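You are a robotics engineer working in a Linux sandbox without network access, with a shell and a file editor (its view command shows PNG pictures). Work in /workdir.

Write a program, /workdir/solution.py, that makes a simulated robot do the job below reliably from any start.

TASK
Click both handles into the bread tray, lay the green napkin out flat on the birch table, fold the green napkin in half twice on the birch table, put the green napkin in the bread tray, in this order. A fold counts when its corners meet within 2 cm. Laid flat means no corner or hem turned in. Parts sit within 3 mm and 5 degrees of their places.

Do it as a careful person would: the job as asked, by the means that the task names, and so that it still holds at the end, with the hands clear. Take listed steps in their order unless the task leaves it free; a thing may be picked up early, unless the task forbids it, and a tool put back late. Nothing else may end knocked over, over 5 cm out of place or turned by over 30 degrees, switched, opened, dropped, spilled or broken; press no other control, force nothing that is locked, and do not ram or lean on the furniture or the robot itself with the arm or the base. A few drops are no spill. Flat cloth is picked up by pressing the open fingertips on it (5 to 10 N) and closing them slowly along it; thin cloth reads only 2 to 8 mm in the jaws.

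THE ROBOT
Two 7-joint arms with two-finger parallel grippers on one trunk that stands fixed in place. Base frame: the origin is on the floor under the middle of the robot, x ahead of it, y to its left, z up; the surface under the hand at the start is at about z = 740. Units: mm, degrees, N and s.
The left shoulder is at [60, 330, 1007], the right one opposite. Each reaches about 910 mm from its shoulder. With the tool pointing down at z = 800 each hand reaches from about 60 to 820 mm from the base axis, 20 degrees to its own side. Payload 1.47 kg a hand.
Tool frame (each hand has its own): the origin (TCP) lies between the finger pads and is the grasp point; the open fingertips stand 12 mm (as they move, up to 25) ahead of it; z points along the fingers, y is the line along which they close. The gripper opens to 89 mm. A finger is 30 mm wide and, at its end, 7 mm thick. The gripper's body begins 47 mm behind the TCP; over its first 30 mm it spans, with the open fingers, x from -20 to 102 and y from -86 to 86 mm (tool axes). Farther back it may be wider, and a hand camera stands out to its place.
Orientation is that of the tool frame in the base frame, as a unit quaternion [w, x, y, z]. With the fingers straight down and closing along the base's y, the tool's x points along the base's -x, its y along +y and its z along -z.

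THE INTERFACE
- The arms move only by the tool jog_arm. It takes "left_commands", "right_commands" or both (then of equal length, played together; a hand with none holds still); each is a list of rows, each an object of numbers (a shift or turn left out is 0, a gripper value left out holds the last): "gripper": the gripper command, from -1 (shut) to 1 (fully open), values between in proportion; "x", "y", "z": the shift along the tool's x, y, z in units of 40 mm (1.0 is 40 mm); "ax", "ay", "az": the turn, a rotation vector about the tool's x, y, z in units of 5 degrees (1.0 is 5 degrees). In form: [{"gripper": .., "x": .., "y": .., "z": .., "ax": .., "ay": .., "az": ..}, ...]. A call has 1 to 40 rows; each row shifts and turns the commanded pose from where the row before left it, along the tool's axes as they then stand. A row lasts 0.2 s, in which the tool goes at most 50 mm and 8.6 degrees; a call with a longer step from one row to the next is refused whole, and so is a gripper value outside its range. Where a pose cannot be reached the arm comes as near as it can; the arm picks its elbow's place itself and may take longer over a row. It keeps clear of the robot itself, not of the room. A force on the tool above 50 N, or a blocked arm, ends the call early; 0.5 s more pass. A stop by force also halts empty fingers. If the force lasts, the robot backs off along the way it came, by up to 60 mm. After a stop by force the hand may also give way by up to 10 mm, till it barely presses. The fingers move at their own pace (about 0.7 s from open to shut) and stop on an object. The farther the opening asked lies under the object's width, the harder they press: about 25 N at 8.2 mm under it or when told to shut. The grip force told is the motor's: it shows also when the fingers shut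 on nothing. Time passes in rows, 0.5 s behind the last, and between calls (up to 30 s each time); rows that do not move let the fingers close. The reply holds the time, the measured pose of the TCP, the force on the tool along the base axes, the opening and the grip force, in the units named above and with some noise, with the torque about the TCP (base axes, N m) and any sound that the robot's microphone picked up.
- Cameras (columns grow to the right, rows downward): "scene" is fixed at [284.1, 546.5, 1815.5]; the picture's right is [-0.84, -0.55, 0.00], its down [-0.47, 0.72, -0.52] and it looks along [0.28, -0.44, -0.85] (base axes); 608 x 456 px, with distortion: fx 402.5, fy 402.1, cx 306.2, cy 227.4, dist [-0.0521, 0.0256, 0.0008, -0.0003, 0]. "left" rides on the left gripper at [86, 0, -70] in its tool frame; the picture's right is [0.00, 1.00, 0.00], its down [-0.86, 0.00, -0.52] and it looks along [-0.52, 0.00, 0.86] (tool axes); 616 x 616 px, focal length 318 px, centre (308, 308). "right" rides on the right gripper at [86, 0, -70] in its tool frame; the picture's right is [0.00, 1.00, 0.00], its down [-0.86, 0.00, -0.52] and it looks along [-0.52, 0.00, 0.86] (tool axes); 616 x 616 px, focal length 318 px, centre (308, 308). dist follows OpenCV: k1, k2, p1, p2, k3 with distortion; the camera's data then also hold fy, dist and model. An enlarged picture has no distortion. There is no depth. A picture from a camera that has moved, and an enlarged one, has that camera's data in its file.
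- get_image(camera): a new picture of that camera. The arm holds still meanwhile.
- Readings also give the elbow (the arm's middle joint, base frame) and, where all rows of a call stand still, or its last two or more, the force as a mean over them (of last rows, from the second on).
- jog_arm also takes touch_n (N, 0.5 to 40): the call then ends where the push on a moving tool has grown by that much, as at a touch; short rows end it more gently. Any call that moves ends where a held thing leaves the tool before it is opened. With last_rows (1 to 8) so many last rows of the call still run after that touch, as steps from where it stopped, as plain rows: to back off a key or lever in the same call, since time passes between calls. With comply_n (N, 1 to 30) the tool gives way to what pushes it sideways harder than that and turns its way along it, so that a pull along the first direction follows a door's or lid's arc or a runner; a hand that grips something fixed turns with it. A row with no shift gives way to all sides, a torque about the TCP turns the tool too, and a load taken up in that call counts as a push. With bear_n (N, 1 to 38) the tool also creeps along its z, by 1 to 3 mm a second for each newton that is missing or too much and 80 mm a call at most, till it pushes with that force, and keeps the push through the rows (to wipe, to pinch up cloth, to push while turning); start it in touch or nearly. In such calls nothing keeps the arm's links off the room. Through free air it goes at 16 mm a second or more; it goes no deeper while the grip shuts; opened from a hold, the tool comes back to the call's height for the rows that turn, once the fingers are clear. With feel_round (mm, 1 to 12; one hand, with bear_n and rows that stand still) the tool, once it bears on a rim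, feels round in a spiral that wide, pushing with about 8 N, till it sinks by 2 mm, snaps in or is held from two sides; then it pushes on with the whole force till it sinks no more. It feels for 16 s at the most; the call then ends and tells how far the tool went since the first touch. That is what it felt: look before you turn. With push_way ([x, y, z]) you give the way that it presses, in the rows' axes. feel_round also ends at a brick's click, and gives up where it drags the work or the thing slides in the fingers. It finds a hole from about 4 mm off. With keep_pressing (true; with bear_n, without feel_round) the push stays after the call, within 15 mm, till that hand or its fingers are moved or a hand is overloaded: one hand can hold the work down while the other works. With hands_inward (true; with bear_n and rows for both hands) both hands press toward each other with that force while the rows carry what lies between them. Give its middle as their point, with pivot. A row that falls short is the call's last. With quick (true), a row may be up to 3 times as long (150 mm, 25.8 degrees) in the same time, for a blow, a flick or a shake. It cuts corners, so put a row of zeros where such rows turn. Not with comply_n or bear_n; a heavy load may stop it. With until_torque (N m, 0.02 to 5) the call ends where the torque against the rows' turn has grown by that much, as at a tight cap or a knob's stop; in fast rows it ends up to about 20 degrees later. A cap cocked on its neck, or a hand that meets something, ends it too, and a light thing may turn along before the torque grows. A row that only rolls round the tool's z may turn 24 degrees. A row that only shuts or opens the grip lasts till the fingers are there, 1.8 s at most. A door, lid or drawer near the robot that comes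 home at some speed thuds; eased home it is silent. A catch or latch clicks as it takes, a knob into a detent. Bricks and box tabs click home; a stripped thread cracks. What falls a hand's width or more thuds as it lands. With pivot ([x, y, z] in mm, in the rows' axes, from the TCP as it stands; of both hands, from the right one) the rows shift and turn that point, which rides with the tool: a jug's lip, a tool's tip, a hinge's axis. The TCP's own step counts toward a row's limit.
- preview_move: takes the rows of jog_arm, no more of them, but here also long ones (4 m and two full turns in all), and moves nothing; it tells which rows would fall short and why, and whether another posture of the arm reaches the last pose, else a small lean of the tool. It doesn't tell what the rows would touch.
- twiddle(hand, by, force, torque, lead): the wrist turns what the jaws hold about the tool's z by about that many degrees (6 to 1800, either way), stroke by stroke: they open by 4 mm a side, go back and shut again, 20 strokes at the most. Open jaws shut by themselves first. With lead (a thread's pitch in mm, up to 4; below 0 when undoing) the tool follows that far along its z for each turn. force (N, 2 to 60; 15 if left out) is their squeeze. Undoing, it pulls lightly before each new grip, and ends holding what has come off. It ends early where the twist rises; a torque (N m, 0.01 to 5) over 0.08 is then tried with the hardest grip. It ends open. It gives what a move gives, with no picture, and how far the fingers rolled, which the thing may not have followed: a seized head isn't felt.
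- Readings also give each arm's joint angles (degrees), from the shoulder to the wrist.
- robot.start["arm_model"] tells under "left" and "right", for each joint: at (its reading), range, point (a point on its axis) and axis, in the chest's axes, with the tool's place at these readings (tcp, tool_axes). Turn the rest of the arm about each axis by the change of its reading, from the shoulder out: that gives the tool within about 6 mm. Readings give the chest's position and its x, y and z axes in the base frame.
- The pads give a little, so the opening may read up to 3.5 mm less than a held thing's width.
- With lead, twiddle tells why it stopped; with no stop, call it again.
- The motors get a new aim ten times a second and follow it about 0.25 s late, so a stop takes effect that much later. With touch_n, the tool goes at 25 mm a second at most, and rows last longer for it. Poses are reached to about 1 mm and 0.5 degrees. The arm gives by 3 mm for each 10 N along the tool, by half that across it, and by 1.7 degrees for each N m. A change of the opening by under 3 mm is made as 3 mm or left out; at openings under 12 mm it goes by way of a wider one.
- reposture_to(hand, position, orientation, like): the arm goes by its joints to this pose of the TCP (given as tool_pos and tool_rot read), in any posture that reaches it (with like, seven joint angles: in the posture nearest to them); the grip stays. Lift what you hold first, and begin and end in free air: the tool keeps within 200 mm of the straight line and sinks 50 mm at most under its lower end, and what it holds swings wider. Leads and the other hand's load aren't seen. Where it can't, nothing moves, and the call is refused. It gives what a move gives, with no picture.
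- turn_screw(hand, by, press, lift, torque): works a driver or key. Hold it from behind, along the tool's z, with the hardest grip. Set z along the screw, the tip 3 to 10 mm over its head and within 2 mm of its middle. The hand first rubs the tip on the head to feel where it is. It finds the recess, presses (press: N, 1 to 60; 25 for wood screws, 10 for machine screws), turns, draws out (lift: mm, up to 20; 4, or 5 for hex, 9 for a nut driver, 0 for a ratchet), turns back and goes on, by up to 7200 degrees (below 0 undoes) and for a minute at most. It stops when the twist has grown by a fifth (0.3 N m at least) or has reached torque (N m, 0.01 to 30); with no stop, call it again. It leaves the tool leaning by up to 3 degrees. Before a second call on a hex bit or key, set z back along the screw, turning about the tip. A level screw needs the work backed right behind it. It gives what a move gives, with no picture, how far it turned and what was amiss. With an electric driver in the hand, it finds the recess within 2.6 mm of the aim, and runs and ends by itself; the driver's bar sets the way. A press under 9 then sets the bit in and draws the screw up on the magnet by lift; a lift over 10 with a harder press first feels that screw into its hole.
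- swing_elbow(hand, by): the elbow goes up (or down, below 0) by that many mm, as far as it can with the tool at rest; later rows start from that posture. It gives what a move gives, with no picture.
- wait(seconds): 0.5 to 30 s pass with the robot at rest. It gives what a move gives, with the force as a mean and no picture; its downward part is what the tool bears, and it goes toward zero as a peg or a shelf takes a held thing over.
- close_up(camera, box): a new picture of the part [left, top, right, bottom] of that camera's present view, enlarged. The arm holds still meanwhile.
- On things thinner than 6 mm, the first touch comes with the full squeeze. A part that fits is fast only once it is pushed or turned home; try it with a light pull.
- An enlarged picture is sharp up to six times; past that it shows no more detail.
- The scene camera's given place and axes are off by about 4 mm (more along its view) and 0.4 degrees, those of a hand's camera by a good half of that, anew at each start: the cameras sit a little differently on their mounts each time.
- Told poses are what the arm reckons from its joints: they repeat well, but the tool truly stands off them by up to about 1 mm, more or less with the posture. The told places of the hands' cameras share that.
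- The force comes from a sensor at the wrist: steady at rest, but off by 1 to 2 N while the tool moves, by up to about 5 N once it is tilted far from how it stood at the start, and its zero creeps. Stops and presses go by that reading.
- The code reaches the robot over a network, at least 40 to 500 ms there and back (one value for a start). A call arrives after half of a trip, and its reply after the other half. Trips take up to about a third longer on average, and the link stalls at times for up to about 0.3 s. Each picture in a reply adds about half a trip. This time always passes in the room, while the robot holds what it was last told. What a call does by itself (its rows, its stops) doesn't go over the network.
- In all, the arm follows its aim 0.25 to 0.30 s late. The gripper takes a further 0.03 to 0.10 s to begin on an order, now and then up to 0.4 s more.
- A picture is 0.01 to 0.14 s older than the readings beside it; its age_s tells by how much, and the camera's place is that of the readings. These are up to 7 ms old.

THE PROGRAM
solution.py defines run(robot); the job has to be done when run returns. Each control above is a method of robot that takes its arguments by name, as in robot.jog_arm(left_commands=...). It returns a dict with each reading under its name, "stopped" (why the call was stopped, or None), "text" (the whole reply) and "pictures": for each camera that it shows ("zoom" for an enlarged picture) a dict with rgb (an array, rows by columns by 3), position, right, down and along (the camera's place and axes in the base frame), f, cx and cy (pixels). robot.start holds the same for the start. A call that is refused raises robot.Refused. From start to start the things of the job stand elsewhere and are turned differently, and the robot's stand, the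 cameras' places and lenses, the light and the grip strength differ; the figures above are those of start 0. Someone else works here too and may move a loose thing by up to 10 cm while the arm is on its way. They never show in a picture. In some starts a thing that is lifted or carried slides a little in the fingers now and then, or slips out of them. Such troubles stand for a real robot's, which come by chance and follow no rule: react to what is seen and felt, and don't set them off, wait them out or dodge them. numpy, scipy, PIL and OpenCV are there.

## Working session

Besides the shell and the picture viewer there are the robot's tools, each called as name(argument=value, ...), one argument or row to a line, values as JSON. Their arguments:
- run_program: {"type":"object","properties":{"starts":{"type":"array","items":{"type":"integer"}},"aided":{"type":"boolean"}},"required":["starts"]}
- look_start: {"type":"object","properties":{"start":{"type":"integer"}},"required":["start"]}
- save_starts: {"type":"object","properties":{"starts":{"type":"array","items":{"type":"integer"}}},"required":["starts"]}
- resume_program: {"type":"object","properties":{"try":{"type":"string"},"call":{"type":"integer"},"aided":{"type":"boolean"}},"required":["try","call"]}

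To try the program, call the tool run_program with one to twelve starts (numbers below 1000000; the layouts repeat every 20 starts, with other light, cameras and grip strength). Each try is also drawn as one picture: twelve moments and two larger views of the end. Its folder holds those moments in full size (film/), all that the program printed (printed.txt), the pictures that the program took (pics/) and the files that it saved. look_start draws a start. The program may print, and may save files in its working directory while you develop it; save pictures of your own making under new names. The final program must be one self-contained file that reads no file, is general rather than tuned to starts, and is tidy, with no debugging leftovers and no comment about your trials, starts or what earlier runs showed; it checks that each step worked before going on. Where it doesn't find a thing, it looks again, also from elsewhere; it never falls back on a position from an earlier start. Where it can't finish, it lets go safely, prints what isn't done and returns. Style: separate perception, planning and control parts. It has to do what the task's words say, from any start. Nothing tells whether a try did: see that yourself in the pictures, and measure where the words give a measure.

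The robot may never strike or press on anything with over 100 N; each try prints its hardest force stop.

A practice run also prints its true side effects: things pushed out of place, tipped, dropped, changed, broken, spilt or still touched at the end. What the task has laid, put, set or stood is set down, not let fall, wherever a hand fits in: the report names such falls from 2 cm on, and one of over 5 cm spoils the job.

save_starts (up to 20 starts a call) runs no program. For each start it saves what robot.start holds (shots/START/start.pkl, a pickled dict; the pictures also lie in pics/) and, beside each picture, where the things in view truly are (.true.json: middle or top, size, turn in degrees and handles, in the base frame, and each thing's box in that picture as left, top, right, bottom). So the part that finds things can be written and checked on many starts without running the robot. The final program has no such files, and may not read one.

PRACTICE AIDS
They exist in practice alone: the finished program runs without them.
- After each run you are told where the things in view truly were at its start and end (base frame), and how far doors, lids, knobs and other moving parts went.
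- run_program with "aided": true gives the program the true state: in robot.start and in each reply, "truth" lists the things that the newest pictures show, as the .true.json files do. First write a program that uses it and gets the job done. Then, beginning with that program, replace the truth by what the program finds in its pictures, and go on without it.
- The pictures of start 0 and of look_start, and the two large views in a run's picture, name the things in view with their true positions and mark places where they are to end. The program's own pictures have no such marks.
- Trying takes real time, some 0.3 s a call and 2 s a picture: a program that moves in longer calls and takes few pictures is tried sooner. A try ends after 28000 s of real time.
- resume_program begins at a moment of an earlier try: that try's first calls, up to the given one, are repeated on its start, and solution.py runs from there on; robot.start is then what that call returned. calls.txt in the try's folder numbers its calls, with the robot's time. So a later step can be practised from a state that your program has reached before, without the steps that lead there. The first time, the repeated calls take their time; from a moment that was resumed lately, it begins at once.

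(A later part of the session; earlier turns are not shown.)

View /workdir/tmp/m.png

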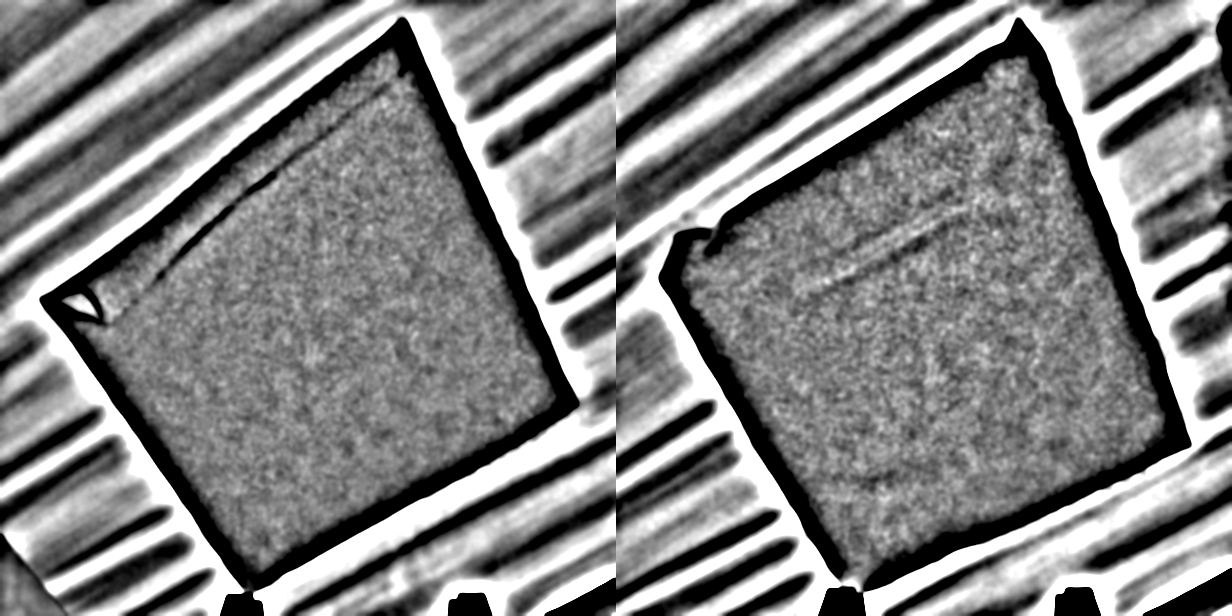

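```bash
cd /workdir && ls -la . parts dev runs && cat parts/00_head.py parts/10_see.py
```

```text
.:
total 60
drwxr-xr-x  9 agent agent  4096 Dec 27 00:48 .
drwxr-xr-x 22 root  root   4096 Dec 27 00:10 ..
drwxr-xr-x  2 agent agent  4096 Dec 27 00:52 dev
drwxr-xr-x  2 agent agent  4096 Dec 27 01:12 parts
drwxr-xr-x  2 agent agent  4096 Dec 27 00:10 pics
drwxr-xr-x 37 agent agent  4096 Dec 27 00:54 runs
drwxr-xr-x 22 agent agent  4096 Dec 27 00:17 shots
-rw-r--r--  1 agent agent 24373 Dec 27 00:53 solution.py
drwxr-xr-x  3 agent agent  4096 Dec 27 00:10 start0
drwxr-xr-x  3 agent agent  4096 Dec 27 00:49 tmp

dev:
total 76
drwxr-xr-x 2 agent agent 4096 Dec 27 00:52 .
drwxr-xr-x 9 agent agent 4096 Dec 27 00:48 ..
-rw-r--r-- 1 agent agent 7932 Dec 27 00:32 base.py
-rw-r--r-- 1 agent agent 1105 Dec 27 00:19 e1.py
-rw-r--r-- 1 agent agent 1400 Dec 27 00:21 e2.py
-rw-r--r-- 1 agent agent 1388 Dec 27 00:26 e3.py
-rw-r--r-- 1 agent agent 1203 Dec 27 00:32 e4.py
-rw-r--r-- 1 agent agent 5544 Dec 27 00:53 e5.py
-rwxr-xr-x 1 agent agent  182 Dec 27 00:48 mk.sh
-rw-r--r-- 1 agent agent 3666 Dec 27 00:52 mock.py
-rw-r--r-- 1 agent agent  699 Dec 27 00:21 mont.py
-rw-r--r-- 1 agent agent  944 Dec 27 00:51 sheet.py
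-rw-r--r-- 1 agent agent 3119 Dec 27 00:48 shim.py
-rw-r--r-- 1 agent agent  475 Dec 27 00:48 t1.py
-rw-r--r-- 1 agent agent  588 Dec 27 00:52 t2.py
-rw-r--r-- 1 agent agent  657 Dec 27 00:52 t3.py
-rw-r--r-- 1 agent agent  693 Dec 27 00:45 t_col.py

parts:
total 28
drwxr-xr-x 2 agent agent 4096 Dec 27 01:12 .
drwxr-xr-x 9 agent agent 4096 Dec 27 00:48 ..
-rw-r--r-- 1 agent agent 2743 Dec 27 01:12 00_head.py
-rw-r--r-- 1 agent agent 7034 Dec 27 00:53 10_see.py
-rw-r--r-- 1 agent agent 1857 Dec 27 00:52 20_plan.py
-rw-r--r-- 1 agent agent 4076 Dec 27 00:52 30_ctl.py

runs:
total 148
drwxr-xr-x 37 agent agent 4096 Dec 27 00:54 .
drwxr-xr-x  9 agent agent 4096 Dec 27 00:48 ..
drwxr-xr-x  3 agent agent 4096 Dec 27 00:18 002_start1
drwxr-xr-x  4 agent agent 4096 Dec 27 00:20 003_start0
drwxr-xr-x  4 agent agent 4096 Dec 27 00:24 004_start0
drwxr-xr-x  4 agent agent 4096 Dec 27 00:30 005_start1
drwxr-xr-x  4 agent agent 4096 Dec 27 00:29 005_start2
drwxr-xr-x  4 agent agent 4096 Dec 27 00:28 005_start7
drwxr-xr-x  4 agent agent 4096 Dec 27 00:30 005_start9
drwxr-xr-x  4 agent agent 4096 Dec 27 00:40 006_start1
drwxr-xr-x  4 agent agent 4096 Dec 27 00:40 006_start12
drwxr-xr-x  4 agent agent 4096 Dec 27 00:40 006_start2
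drwxr-xr-x  4 agent agent 4096 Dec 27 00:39 006_start4
drwxr-xr-x  4 agent agent 4096 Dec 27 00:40 006_start7
drwxr-xr-x  4 agent agent 4096 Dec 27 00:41 006_start9
drwxr-xr-x  4 agent agent 4096 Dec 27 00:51 007_start0
drwxr-xr-x  4 agent agent 4096 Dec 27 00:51 007_start1
drwxr-xr-x  4 agent agent 4096 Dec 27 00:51 007_start10
drwxr-xr-x  4 agent agent 4096 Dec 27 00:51 007_start11
drwxr-xr-x  4 agent agent 4096 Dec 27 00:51 007_start2
drwxr-xr-x  4 agent agent 4096 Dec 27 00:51 007_start3
drwxr-xr-x  4 agent agent 4096 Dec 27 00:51 007_start4
drwxr-xr-x  4 agent agent 4096 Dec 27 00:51 007_start5
drwxr-xr-x  4 agent agent 4096 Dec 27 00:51 007_start6
drwxr-xr-x  4 agent agent 4096 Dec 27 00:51 007_start7
drwxr-xr-x  4 agent agent 4096 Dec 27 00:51 007_start8
drwxr-xr-x  4 agent agent 4096 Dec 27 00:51 007_start9
drwxr-xr-x  4 agent agent 4096 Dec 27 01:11 008_start0
drwxr-xr-x  4 agent agent 4096 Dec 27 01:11 008_start1
drwxr-xr-x  4 agent agent 4096 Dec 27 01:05 008_start2
drwxr-xr-x  4 agent agent 4096 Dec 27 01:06 008_start3
drwxr-xr-x  4 agent agent 4096 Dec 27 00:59 008_start4
drwxr-xr-x  4 agent agent 4096 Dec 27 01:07 008_start5
drwxr-xr-x  4 agent agent 4096 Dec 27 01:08 008_start6
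drwxr-xr-x  4 agent agent 4096 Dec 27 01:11 008_start7
drwxr-xr-x  4 agent agent 4096 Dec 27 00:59 008_start8
drwxr-xr-x  4 agent agent 4096 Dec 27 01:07 008_start9
"""Fit two handles to a bread tray, then flatten, fold and put away a napkin.

The file has five parts: geometry, perception (pictures to measurements),
planning (measurements to poses), control (poses to motion) and the job.
Lengths are in mm, angles in degrees, all in the robot's base frame.
"""
import math
from dataclasses import dataclass

import cv2
import numpy as np
from scipy import ndimage
from scipy.optimize import least_squares
from scipy.spatial.transform import Rotation

HANDS = ("left", "right")
SHOULDER = {"left": np.array([60., 330., 1007.]), "right": np.array([60., -330., 1007.])}
CAMERA_IN_TOOL = np.array([86., 0., -70.])
FULL_OPENING = 88.9
FINGERTIP = 24.5        # how far the nearly shut fingertips stand ahead of the TCP
TABLE = 740.

NAPKIN = 350.           # side of the napkin


class Trouble(Exception):
    """A step that cannot be finished."""


# ---------------------------------------------------------------- geometry
# A pose is [x, y, z, yaw, lean_x, lean_y]. The yaw is not wrapped, so that it
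# tells where the wrist is in its range; at 180 the hand camera is on the far
# side. The lean is the fingers' tilt from straight down, as a vector.

def unit(v):
    v = np.asarray(v, float)
    return v / max(np.linalg.norm(v), 1e-9)


def heading(v):
    return math.degrees(math.atan2(v[1], v[0]))


def direction(degrees):
    return np.array([math.cos(math.radians(degrees)), math.sin(math.radians(degrees))])


def left_of(v):
    return np.array([-v[1], v[0]])


def nearest_turn(angle, target, period=360.):
    return angle + period * round((target - angle) / period)


def angle_between(a, b):
    return math.degrees(math.acos(np.clip(unit(a) @ unit(b), -1., 1.)))


def distance(a, b):
    return float(np.linalg.norm(np.asarray(a, float) - b))


def pose(xy, z, yaw, lean=(0., 0.)):
    return np.array([xy[0], xy[1], z, yaw, lean[0], lean[1]], float)


def lean_matrix(lean):
    return Rotation.from_rotvec([lean[1], -lean[0], 0.], degrees=True).as_matrix()


def tool_axes(p):
    turn = Rotation.from_euler("z", p[3], degrees=True).as_matrix()
    return lean_matrix(p[4:6]) @ turn @ np.diag([-1., 1., -1.])


def fit_line(points):
    """Middle, direction (first point to last) and largest miss of a line fit."""
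    middle = points.mean(0)
    along = np.linalg.svd(points - middle, full_matrices=False)[2][0]
    if along @ (points[-1] - points[0]) < 0:
        along = -along
    return middle, along, float(np.abs((points - middle) @ left_of(along)).max())


def crossing(p, u, q, v):
    """Where the line through p along u meets the line through q along v."""
    across = u @ left_of(v)
    return p + u * ((q - p) @ left_of(v)) / across if abs(across) > 1e-3 else (p + q) / 2


# -------------------------------------------------------------- perception

class Picture:
    """A hand camera's picture with its geometry and colour measures."""

    def __init__(self, data):
        self.rgb = np.asarray(data["rgb"])
        self.position = np.array(data["position"], float)
        self.axes = np.array([data["right"], data["down"], data["along"]], float)
        self.focal = data["f"]
        self.centre = np.array([data["cx"], data["cy"]]) - .5
        soft = cv2.GaussianBlur(self.rgb.astype(np.float32), (0, 0), 1.) + 4.
        self.brightness = soft.mean(2)
        self.green = np.log(soft[..., 1] / soft[..., 0])
        self.yellow = np.log(soft[..., 1] / soft[..., 2])
        self.wood = (self.yellow > .22) & (self.green < -.07) & (self.green > -.4)
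        lit = self.wood & (self.brightness > 90)
        self.wood_green = float(np.median(self.green[lit])) if lit.sum() > 2000 else -.21

    def pixels(self, points):
        local = (np.asarray(points, float) - self.position) @ self.axes.T
        return self.centre + self.focal * local[..., :2] / np.maximum(local[..., 2:], 1e-3)

    def rays(self, pixels):
        flat = (np.asarray(pixels, float) - self.centre) / self.focal
        return np.concatenate([flat, np.ones_like(flat[..., :1])], -1) @ self.axes

    def on_level(self, pixels, z):
        rays = self.rays(pixels)
        scale = (z - self.position[2]) / np.minimum(rays[..., 2:], -1e-3)
        return self.position[:2] + scale * rays[..., :2]

    def sample(self, image, xy, z):
        """The image's values at the places xy on the level z (0 outside it)."""
        xy = np.asarray(xy, float)
        uv = self.pixels(np.concatenate([xy, np.full_like(xy[..., :1], z)], -1))
        return ndimage.map_coordinates(image.astype(np.float32), [uv[..., 1], uv[..., 0]], order=1)


def cloth_mask(picture):
    """Pixels of the largest green patch, or None."""
    excess = picture.green - picture.wood_green
    sure = (excess > .29) & (picture.yellow > .1) & (picture.brightness > 25)
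    sure = ndimage.binary_opening(sure, iterations=2)
    if sure.sum() < 150:
        return None
    likely = (excess > .14) & (excess + picture.yellow > .31) & (picture.brightness > 18)
    likely &= ndimage.distance_transform_edt(~sure) < picture.focal / 18
    likely = ndimage.binary_opening(ndimage.binary_closing(np.pad(likely, 3, "edge"), iterations=2))[3:-3, 3:-3]
    labels, count = ndimage.label(likely)
    if not count:
        return None
    sizes = ndimage.sum(sure, labels, range(1, count + 1))
    return ndimage.binary_fill_holes(labels == 1 + np.argmax(sizes))


@dataclass
class Corner:
    """A point of the cloth's outline that juts out."""
    index: int              # place along the outline
    tip: np.ndarray
    ahead: np.ndarray       # directions of the two edges that leave the tip
    back: np.ndarray
    run_ahead: float        # how far these edges stay straight
    run_back: float
    angle: float
    blunt: float            # how far the outline stays short of the tip
    crease: float           # strength of the folds seen near the tip
    clean: float            # 0 to 1: how like a bare, single corner it looks

    @property
    def inward(self):
        return unit(self.ahead + self.back)


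class Cloth:
    """The napkin's outline on the table, one point a millimetre, anticlockwise."""

    def __init__(self, picture, mask, level=TABLE + 1):
        self.picture, self.mask, self.level = picture, mask, level
        contours, _ = cv2.findContours(mask.astype(np.uint8), cv2.RETR_EXTERNAL, cv2.CHAIN_APPROX_NONE)
        pixels = max(contours, key=len)[:, 0].astype(float)
        points = picture.on_level(ndimage.gaussian_filter1d(pixels, 1.2, axis=0, mode="wrap"), level)
        if cv2.contourArea(points.astype(np.float32), oriented=True) < 0:
            points = points[::-1]
        closed = np.vstack([points, points[:1]])
        run = np.r_[0, np.cumsum(np.linalg.norm(np.diff(closed, axis=0), axis=1))]
        steps = np.arange(0, run[-1], 1.)
        self.outline = np.column_stack([np.interp(steps, run, closed[:, k]) for k in (0, 1)])
        moments = cv2.moments(self.outline.astype(np.float32))
        self.area = moments["m00"]
        self.middle = np.array([moments["m10"], moments["m01"]]) / max(self.area, 1.)
        self.creases = self._crease_image()
        self.corners = self._find_corners()

    def span(self, first, last):
        step = 1 if last >= first else -1
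        return self.outline[np.arange(first, last + step, step) % len(self.outline)]

    def depth(self, xy):
        """How far the place lies inside the outline (below 0: outside)."""
        return cv2.pointPolygonTest(self.outline.astype(np.float32), (float(xy[0]), float(xy[1])), True)

    def _crease_image(self):
        """Change of log brightness per mm inside the cloth."""
        pixel = distance(self.picture.position, np.r_[self.middle, self.level]) / self.picture.focal
        inner = ndimage.binary_erosion(self.mask, iterations=int(3 + 3.5 / pixel))
        slope = ndimage.gaussian_gradient_magnitude(np.log(self.picture.brightness), .8 / pixel)
        return slope / pixel * inner

    def _straight_run(self, index, step):
        for length in range(30, int(NAPKIN) + 20, 10):
            if fit_line(self.span(index + 4 * step, index + length * step))[2] > 2.5 + length / 80:
                return length - 10.
        return NAPKIN

    def _find_corners(self):
        ahead = np.roll(self.outline, -14, 0) - self.outline
        back = np.roll(self.outline, 14, 0) - self.outline
        inner = np.degrees(np.arctan2(ahead[:, 0] * back[:, 1] - ahead[:, 1] * back[:, 0],
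                                      (ahead * back).sum(1))) % 360
        inner = ndimage.gaussian_filter1d(inner, 1., mode="wrap")
        peaks = (inner == ndimage.minimum_filter1d(inner, 25, mode="wrap")) & (inner < 150)
        return [self._describe(int(i)) for i in np.flatnonzero(peaks)]

    def _describe(self, index):
        p, ahead, miss_ahead = fit_line(self.span(index + 4, index + 26))
        q, back, miss_back = fit_line(self.span(index - 4, index - 26))
        tip = crossing(p, ahead, q, back)
        blunt = float(np.linalg.norm(self.span(index - 8, index + 8) - tip, axis=1).min())
        if blunt > 4:
            tip = self.outline[index]
        angle = angle_between(ahead, back)
        a, b = np.meshgrid(np.arange(0., 46.), np.arange(0., 46.))
        patch = (tip + a[..., None] * ahead + b[..., None] * back)[np.hypot(a, b) < 45]
        crease = float(np.percentile(self.picture.sample(self.creases, patch, self.level), 98))
        flaws = np.array([(angle - 90) / 16, max(blunt - 1.3, 0) / 1.5,
                          max(max(miss_ahead, miss_back) - .8, 0) / 1.5, min(max(crease - .02, 0) / .04, 1.4)])
        return Corner(index, tip, ahead, back, self._straight_run(index, 1), self._straight_run(index, -1),
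                      angle, blunt, crease, float(1 / (1 + flaws @ flaws)))
```

```bash
cd /workdir && cat parts/20_plan.py parts/30_ctl.py dev/e5.py dev/shim.py dev/mk.sh
```

```text
# ---------------------------------------------------------------- planning

REACH = 628.            # farthest that the wrist may be from the shoulder


def wrist_distance(hand, p):
    along = tool_axes(p)[:, 2]
    offset = p[:3] - 247. * along - SHOULDER[hand]
    height = offset @ along
    return math.hypot(height, np.linalg.norm(offset - height * along) - 76.)


def outward(hand, xy):
    return unit(np.asarray(xy[:2], float) - SHOULDER[hand][:2])


def easy_yaw(hand, xy):
    """The yaw in the middle of the wrist's range."""
    return 180. + heading(outward(hand, xy))


def leaned_to_reach(hand, p):
    """The pose with its fingers tilted outward just enough for the arm to get there."""
    p = p.copy()
    for _ in range(60):
        if wrist_distance(hand, p) <= REACH:
            break
        p[4:6] += outward(hand, p)
    return p


def path_through(poses, step=48., turn=8.):
    """Row by row from the first pose through the others."""
    rows = []
    for a, b in zip(poses[:-1], poses[1:]):
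        swing = Rotation.from_matrix(tool_axes(a).T @ tool_axes(b)).magnitude()
        count = max(1, math.ceil(distance(a[:3], b[:3]) / step),
                    math.ceil(max(distance(a[3:], b[3:]), math.degrees(swing)) / turn))
        rows += [a + (b - a) * (i + 1) / count for i in range(count)]
    return rows


def viewing_pose(hand, xy, away, yaw=None, tilt=0.):
    """A pose from which the hand camera sees xy above its fingers, as steeply as it can."""
    yaw = easy_yaw(hand, xy) if yaw is None else yaw
    side = -direction(yaw)
    while True:
        p = pose(xy, TABLE, yaw, side * (15. + tilt))
        ray = lean_matrix(side * tilt) @ [0., 0., -1.]
        p[:3] -= away * ray + tool_axes(p) @ CAMERA_IN_TOOL
        if wrist_distance(hand, p) < REACH - 8 or tilt > 45:
            return p
        tilt += 3.


# ----------------------------------------------------------------- control

def grip_value(opening):
    return float(np.clip(2 * opening / FULL_OPENING - 1, -1, 1))


class Arms:
    """Moves the hands to poses in the base frame and takes their pictures."""

    def __init__(self, robot):
        self.robot = robot
        self.reading = robot.start

    def call(self, name, **arguments):
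        reply = getattr(self.robot, name)(**arguments)
        if "time" in reply:
            self.reading = reply
        return reply

    def axes(self, hand):
        w, x, y, z = self.reading[hand + "_tool_rot"]
        return Rotation.from_quat([x, y, z, w]).as_matrix()

    def pose(self, hand):
        place, axes = self.reading[hand + "_tool_pos"], self.axes(hand)
        lean = unit(axes[:2, 2]) * angle_between(axes[:, 2], [0, 0, -1])
        yaw = heading(-(lean_matrix(lean).T @ axes)[:, 0])
        wrist = self.reading[hand + "_joint angles"][6] * (1 if hand == "left" else -1)
        return pose(place, place[2], nearest_turn(yaw, easy_yaw(hand, place) + wrist), lean)

    def gap(self, hand):
        return self.reading[hand + "_finger_gap"]

    def force(self, hand):
        return np.array(self.reading.get(hand + "_mean force", self.reading[hand + "_ft_force"]))

    def _rows(self, hand, path, opening):
        rows, last = [], self.pose(hand)
        for p in path:
            axes = tool_axes(last)
            shift = axes.T @ (p[:3] - last[:3]) / 40
            turn = Rotation.from_matrix(axes.T @ tool_axes(p)).as_rotvec(degrees=True) / 5
            rows.append(dict(zip(("x", "y", "z", "ax", "ay", "az"), map(float, np.r_[shift, turn]))))
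            last = p
        if opening is not None:
            rows[0]["gripper"] = grip_value(opening)
        return rows

    def jog(self, rows, **options):
        """Play the hands' rows; returns why they were stopped, or None."""
        for first in range(0, max(map(len, rows.values())), 40):
            commands = {hand + "_commands": r[first:first + 40] for hand, r in rows.items()}
            stopped = self.call("jog_arm", **commands, **options)["stopped"]
            if stopped:
                return stopped
        return None

    def move(self, goals, step=48., turn=8., opening=None, **options):
        """Take each hand through its list of poses; the hands keep in step."""
        routes = {hand: [self.pose(hand)] + list(np.atleast_2d(g)) for hand, g in goals.items()}
        legs = max(map(len, routes.values())) - 1
        paths = {hand: [] for hand in routes}
        for k in range(legs):
            ends = {hand: (r[min(k, len(r) - 1)], r[min(k + 1, len(r) - 1)]) for hand, r in routes.items()}
            count = max(len(path_through(e, step, turn)) for e in ends.values())
            for hand, (a, b) in ends.items():
                paths[hand] += [a + (b - a) * (i + 1) / count for i in range(count)]
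        openings = opening if isinstance(opening, dict) else dict.fromkeys(goals, opening)
        return self.jog({hand: self._rows(hand, path, openings.get(hand)) for hand, path in paths.items()}, **options)

    def shifted(self, hand, x=0., y=0., z=0.):
        return self.pose(hand) + [x, y, z, 0, 0, 0]

    def grip(self, hands, openings, **options):
        rows = [{"gripper": grip_value(opening)} for opening in openings]
        return self.jog(dict.fromkeys(hands, rows), **options)

    def wait(self, seconds):
        self.call("wait", seconds=seconds)

    def picture(self, hand):
        return Picture(self.call("get_image", camera=hand)["pictures"][hand])

    def close_up(self, hand, pixels, margin=12):
        """An enlarged picture of the square around these pixels."""
        low, high = np.min(pixels, 0), np.max(pixels, 0)
        size = int(np.clip((high - low).max() + 2 * margin, 100, 616))
        left, top = np.clip((low + high - size) / 2, 0, 616 - size).astype(int).tolist()
        reply = self.call("close_up", camera=hand, box=[left, top, left + size, top + size])
        return Picture(reply["pictures"]["zoom"])


PARK = {"right": pose([380, -330], 1020, 190), "left": pose([380, 380], 1020, 170)}
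Y0 = 70.
def see(arms, hand, xy, tag="", other=None):
    goals = {hand: viewing_pose(hand, xy, 500.)}
    goals.update(other or {})
    arms.move(goals)
    pic = arms.picture(hand)
    mask = cloth_mask(pic)
    pic = arms.close_up(hand, np.argwhere(mask)[:, ::-1])
    c = Cloth(pic, cloth_mask(pic))
    note_cloth(c, tag)
    return c

def pinch(arms, grasps, width=32.):
    """grasps: hand -> (xy, yaw)"""
    arms.move({h: [pose(xy, max(arms.pose(h)[2] - 150, 860), yaw), pose(xy, 830, yaw), pose(xy, 790, yaw)] for h, (xy, yaw) in grasps.items()}, opening=width)
    arms.move({h: pose(xy, 771, yaw) for h, (xy, yaw) in grasps.items()}, step=12)
    arms.jog({h: [{}] * 3 for h in grasps}, bear_n=7, keep_pressing=True)
    arms.grip(grasps, list(np.linspace(width, 0, 6)[1:]) + [0], bear_n=7)
    for _ in range(3):
        if all(arms.reading[h + "_gripper_force"] > 17 for h in grasps): break
        arms.grip(grasps, [0])
    return all(arms.gap(h) > .8 for h in grasps)

def corner_grasp(hand, k, target):
    return k.tip + 19 * k.inward, nearest_turn(heading(k.inward) + 90, target, 180)

def trail_out(arms, yaw):
    L = lambda p: leaned_to_reach("left", p)
    here = arms.pose("left")
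    arms.move({"left": [L(pose(here, max(here[2], 900), here[3])), L(pose([430, 60], 1245, yaw)), L(pose([430, -110], 1245, yaw))]})
    arms.wait(.5)
    arms.move({"left": [L(pose([430, -30], 1215, yaw)), L(pose([430, 170], 1020, yaw)), pose([430, 340], 860, yaw), pose([430, 400], 850, yaw)]}, step=36)

def spread(arms):
    a, b = arms.pose("left"), arms.pose("right")
    d = distance(a[:2], b[:2]); turn = nearest_turn(90 - heading(a[:2] - b[:2]), 0)
    at = lambda x, z, d: {h: leaned_to_reach(h, pose([x, Y0 + s * d / 2], z, p[3] + turn)) for h, s, p in (("left", 1, a), ("right", -1, b))}
    up = at(400, 1140, d - 15)
    arms.move({h: [leaned_to_reach(h, pose(p, 900, p[3])), up[h]] for h, p in (("left", a), ("right", b))}, step=40)
    arms.move(at(400, 1140, 480), step=5, touch_n=2.5)
    d = distance(arms.pose("left")[:2], arms.pose("right")[:2])
    print("stretched to", d)
    d -= 8
    arms.move(at(250, 1130, d), step=30)
    arms.wait(.5)
    legs = [at(310, 1090, d), at(610, 800, d), at(660, 770, d)]
    arms.move({h: [l[h] for l in legs] for h in HANDS}, step=36)
    arms.grip(HANDS, [40])
    arms.move({h: arms.shifted(h, z=110) for h in HANDS})

def best_pair(c):
    best = None
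    for i, p in enumerate(c.corners):
        for q in c.corners:
            if p is q: continue
            path = (q.index - p.index) % len(c.outline)
            d = distance(p.tip, q.tip)
            if not (200 < d < NAPKIN + 15 and path < NAPKIN + 40): continue
            if angle_between(p.ahead, q.tip - p.tip) > 35 or angle_between(q.back, p.tip - q.tip) > 35: continue
            l, r = (p, q) if p.tip[1] > q.tip[1] else (q, p)
            if abs(heading(l.tip - r.tip) - 90) > 55: continue
            if wrist_distance("left", pose(l.tip, 765, 180)) > REACH or wrist_distance("right", pose(r.tip, 765, 180)) > REACH: continue
            s = min(p.clean, q.clean) + .3 * max(p.clean, q.clean) + (.2 if c.middle[0] > p.tip[0] else 0)
            if min(p.clean, q.clean) > .25 and (best is None or s > best[0]): best = (s, l, r)
    return best

def run(robot):
    arms = Arms(robot)
    c = see(arms, "left", [520, 270], "start", {"right": PARK["right"]})
    spreads = 0
    for it in range(6):
        if arms.reading["time"] > 170: break
        pair = best_pair(c)
        if pair:
            _, l, r = pair
            print("pair", l.tip, r.tip, l.clean, r.clean)
            turn = 90 - heading(l.tip - r.tip)
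            ok = pinch(arms, {"left": corner_grasp("left", l, 170 - turn), "right": corner_grasp("right", r, 190 - turn)})
            spread(arms)
            c = see(arms, "left", [490, Y0], "spread", {"right": PARK["right"]})
            if c.area > .95 * NAPKIN ** 2: break
            continue
        k = max(c.corners, key=lambda k: k.clean + distance(k.tip, c.middle) / 500)
        print("single", k.tip, k.clean)
        if not pinch(arms, {"left": corner_grasp("left", k, 170)}):
            arms.move({"left": arms.shifted("left", z=100)}, opening=40)
            c = see(arms, "left", c.middle, "missed"); continue
        for j, yaw in enumerate((180, 270, 90)):
            trail_out(arms, yaw)
            held = arms.pose("left")[:2]
            c = see(arms, "right", [430, 130], "wedge")
            far = max(distance(k.tip, held) for k in c.corners)
            side = [k for k in c.corners if 240 < distance(k.tip, held) < 345]
            print("far", far, [(round(distance(k.tip, held)), round(k.clean, 2)) for k in c.corners])
            if far < 345: side = []; break
            if side and max(k.clean for k in side) > .5: break
            if j < 2: arms.move({"right": PARK["right"]})
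        if not side:
            arms.move({"left": pose([430, 340], 790, yaw), "right": PARK["right"]})
            arms.grip(["left"], [40])
            arms.move({"left": arms.shifted("left", z=100)})
            c = see(arms, "left", [430, 170], "short"); continue
        k = max(side, key=lambda k: k.clean + abs(k.tip[0] - 430) / 400)
        print("second", k.tip, k.clean)
        pinch(arms, {"right": corner_grasp("right", k, 190)})
        spread(arms)
        c = see(arms, "left", [490, Y0], "spread", {"right": PARK["right"]})
        if c.area > .95 * NAPKIN ** 2: break


# ---- development shim
import sys, time, pickle, traceback
class _Dbg:
    n = 0
    truth = None
    arms = None
def _truth(name):
    return [t for t in (_Dbg.truth or []) if t["name"] == name]
_call = Arms.call
def _logged(self, name, **a):
    _Dbg.arms = self
    _Dbg.calls = getattr(_Dbg, "calls", 0) + 1
    r = _call(self, name, **a)
    if r.get("truth") is not None: _Dbg.truth = r["truth"]
    if name not in ("get_image", "close_up", "preview_move"):
        extra = [l for l in r["text"].split("\n") if not l.startswith(("left_", "right_", "chest", "time", "left joints", "right joints"))]
        hs = [h for h in HANDS if h + "_commands" in a or a.get("hand") == h] or HANDS
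        print("    #%d t=%.1f %s %s" % (_Dbg.calls, r["time"], name, {k: v for k, v in a.items() if "commands" not in k} or ""),
              *["| %s %s F%s g%.1f/%.0f" % (h[0], np.round(self.pose(h), 1).tolist(), np.round(self.force(h), 1).tolist(), self.gap(h), r[h + "_gripper_force"]) for h in hs], *extra)
    return r
Arms.call = _logged
def draw_cloth(c, name, truth=None, marks=()):
    S = 1.0; half = 280
    g = np.arange(-half, half, S); m = c.middle
    X, Y = np.meshgrid(m[0] - g, m[1] - g, indexing="ij")
    uv = c.picture.pixels(np.dstack([X, Y, np.full_like(X, c.level)])).astype(np.float32)
    im = cv2.remap(c.picture.rgb, uv[..., 0], uv[..., 1], cv2.INTER_CUBIC)
    px = lambda q: (int((m[1] - q[1] + half) / S), int((m[0] - q[0] + half) / S))
    for k in c.corners:
        cv2.circle(im, px(k.tip), 3, (0, 0, 255), -1)
        cv2.putText(im, "%.2f" % k.clean, px(k.tip - 22 * k.inward + [-4, 20]), 0, .55, (0, 0, 200), 2)
    if truth:
        for k, q in enumerate(truth["own_corners"]):
            u = px(c.picture.on_level(c.picture.pixels(q), c.level))
            cv2.circle(im, u, 9, (255, 0, 0), 2)
        cv2.putText(im, "open %.2f" % truth["lies_open"], (5, im.shape[0] - 10), 0, .7, (255, 0, 0), 2)
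    cv2.putText(im, "%.2f (%d,%d)" % (c.area / NAPKIN ** 2, *m), (250, im.shape[0] - 10), 0, .7, (0, 0, 255), 2)
    for q in marks: cv2.drawMarker(im, px(q), (255, 255, 0), 0, 14, 2)
    cv2.imwrite(name, im[..., ::-1])
_pinit = Picture.__init__
def _pkeep(self, data):
    _pinit(self, data); self.data = data
Picture.__init__ = _pkeep
def note_cloth(c, tag=""):
    _Dbg.n += 1
    t = (_truth("green napkin") or [None])[0]
    name = "c%02d" % _Dbg.n
    pickle.dump((c.picture.data, t, c.level), open(name + ".pkl", "wb"))
    draw_cloth(c, name + ".png", t)
    print(name, tag, "area %.2f" % (c.area / NAPKIN ** 2), "true", t and np.array(t["own_corners"]).astype(int).tolist(), t and t["lies_open"])
_run = run
def run(robot):
    out = sys.stdout
    sys.stdout = open("log.txt", "w", buffering=1)
    _Dbg.truth = robot.start.get("truth")
    t0 = time.time()
    try:
        _run(robot)
    except Exception:
        print(traceback.format_exc()); print(traceback.format_exc()[-400:], file=out)
    finally:
        sys.stdout.close(); sys.stdout = out
        print("real %d s;" % (time.time() - t0), *[l for l in open("log.txt").read().split("\n") if l.startswith("!")])
#!/bin/bash
cd /workdir; cat parts/00_head.py parts/1*.py parts/2*.py parts/3*.py "$@" dev/shim.py > solution.py; python3 -c "import ast;ast.parse(open('solution.py').read())"; date
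```

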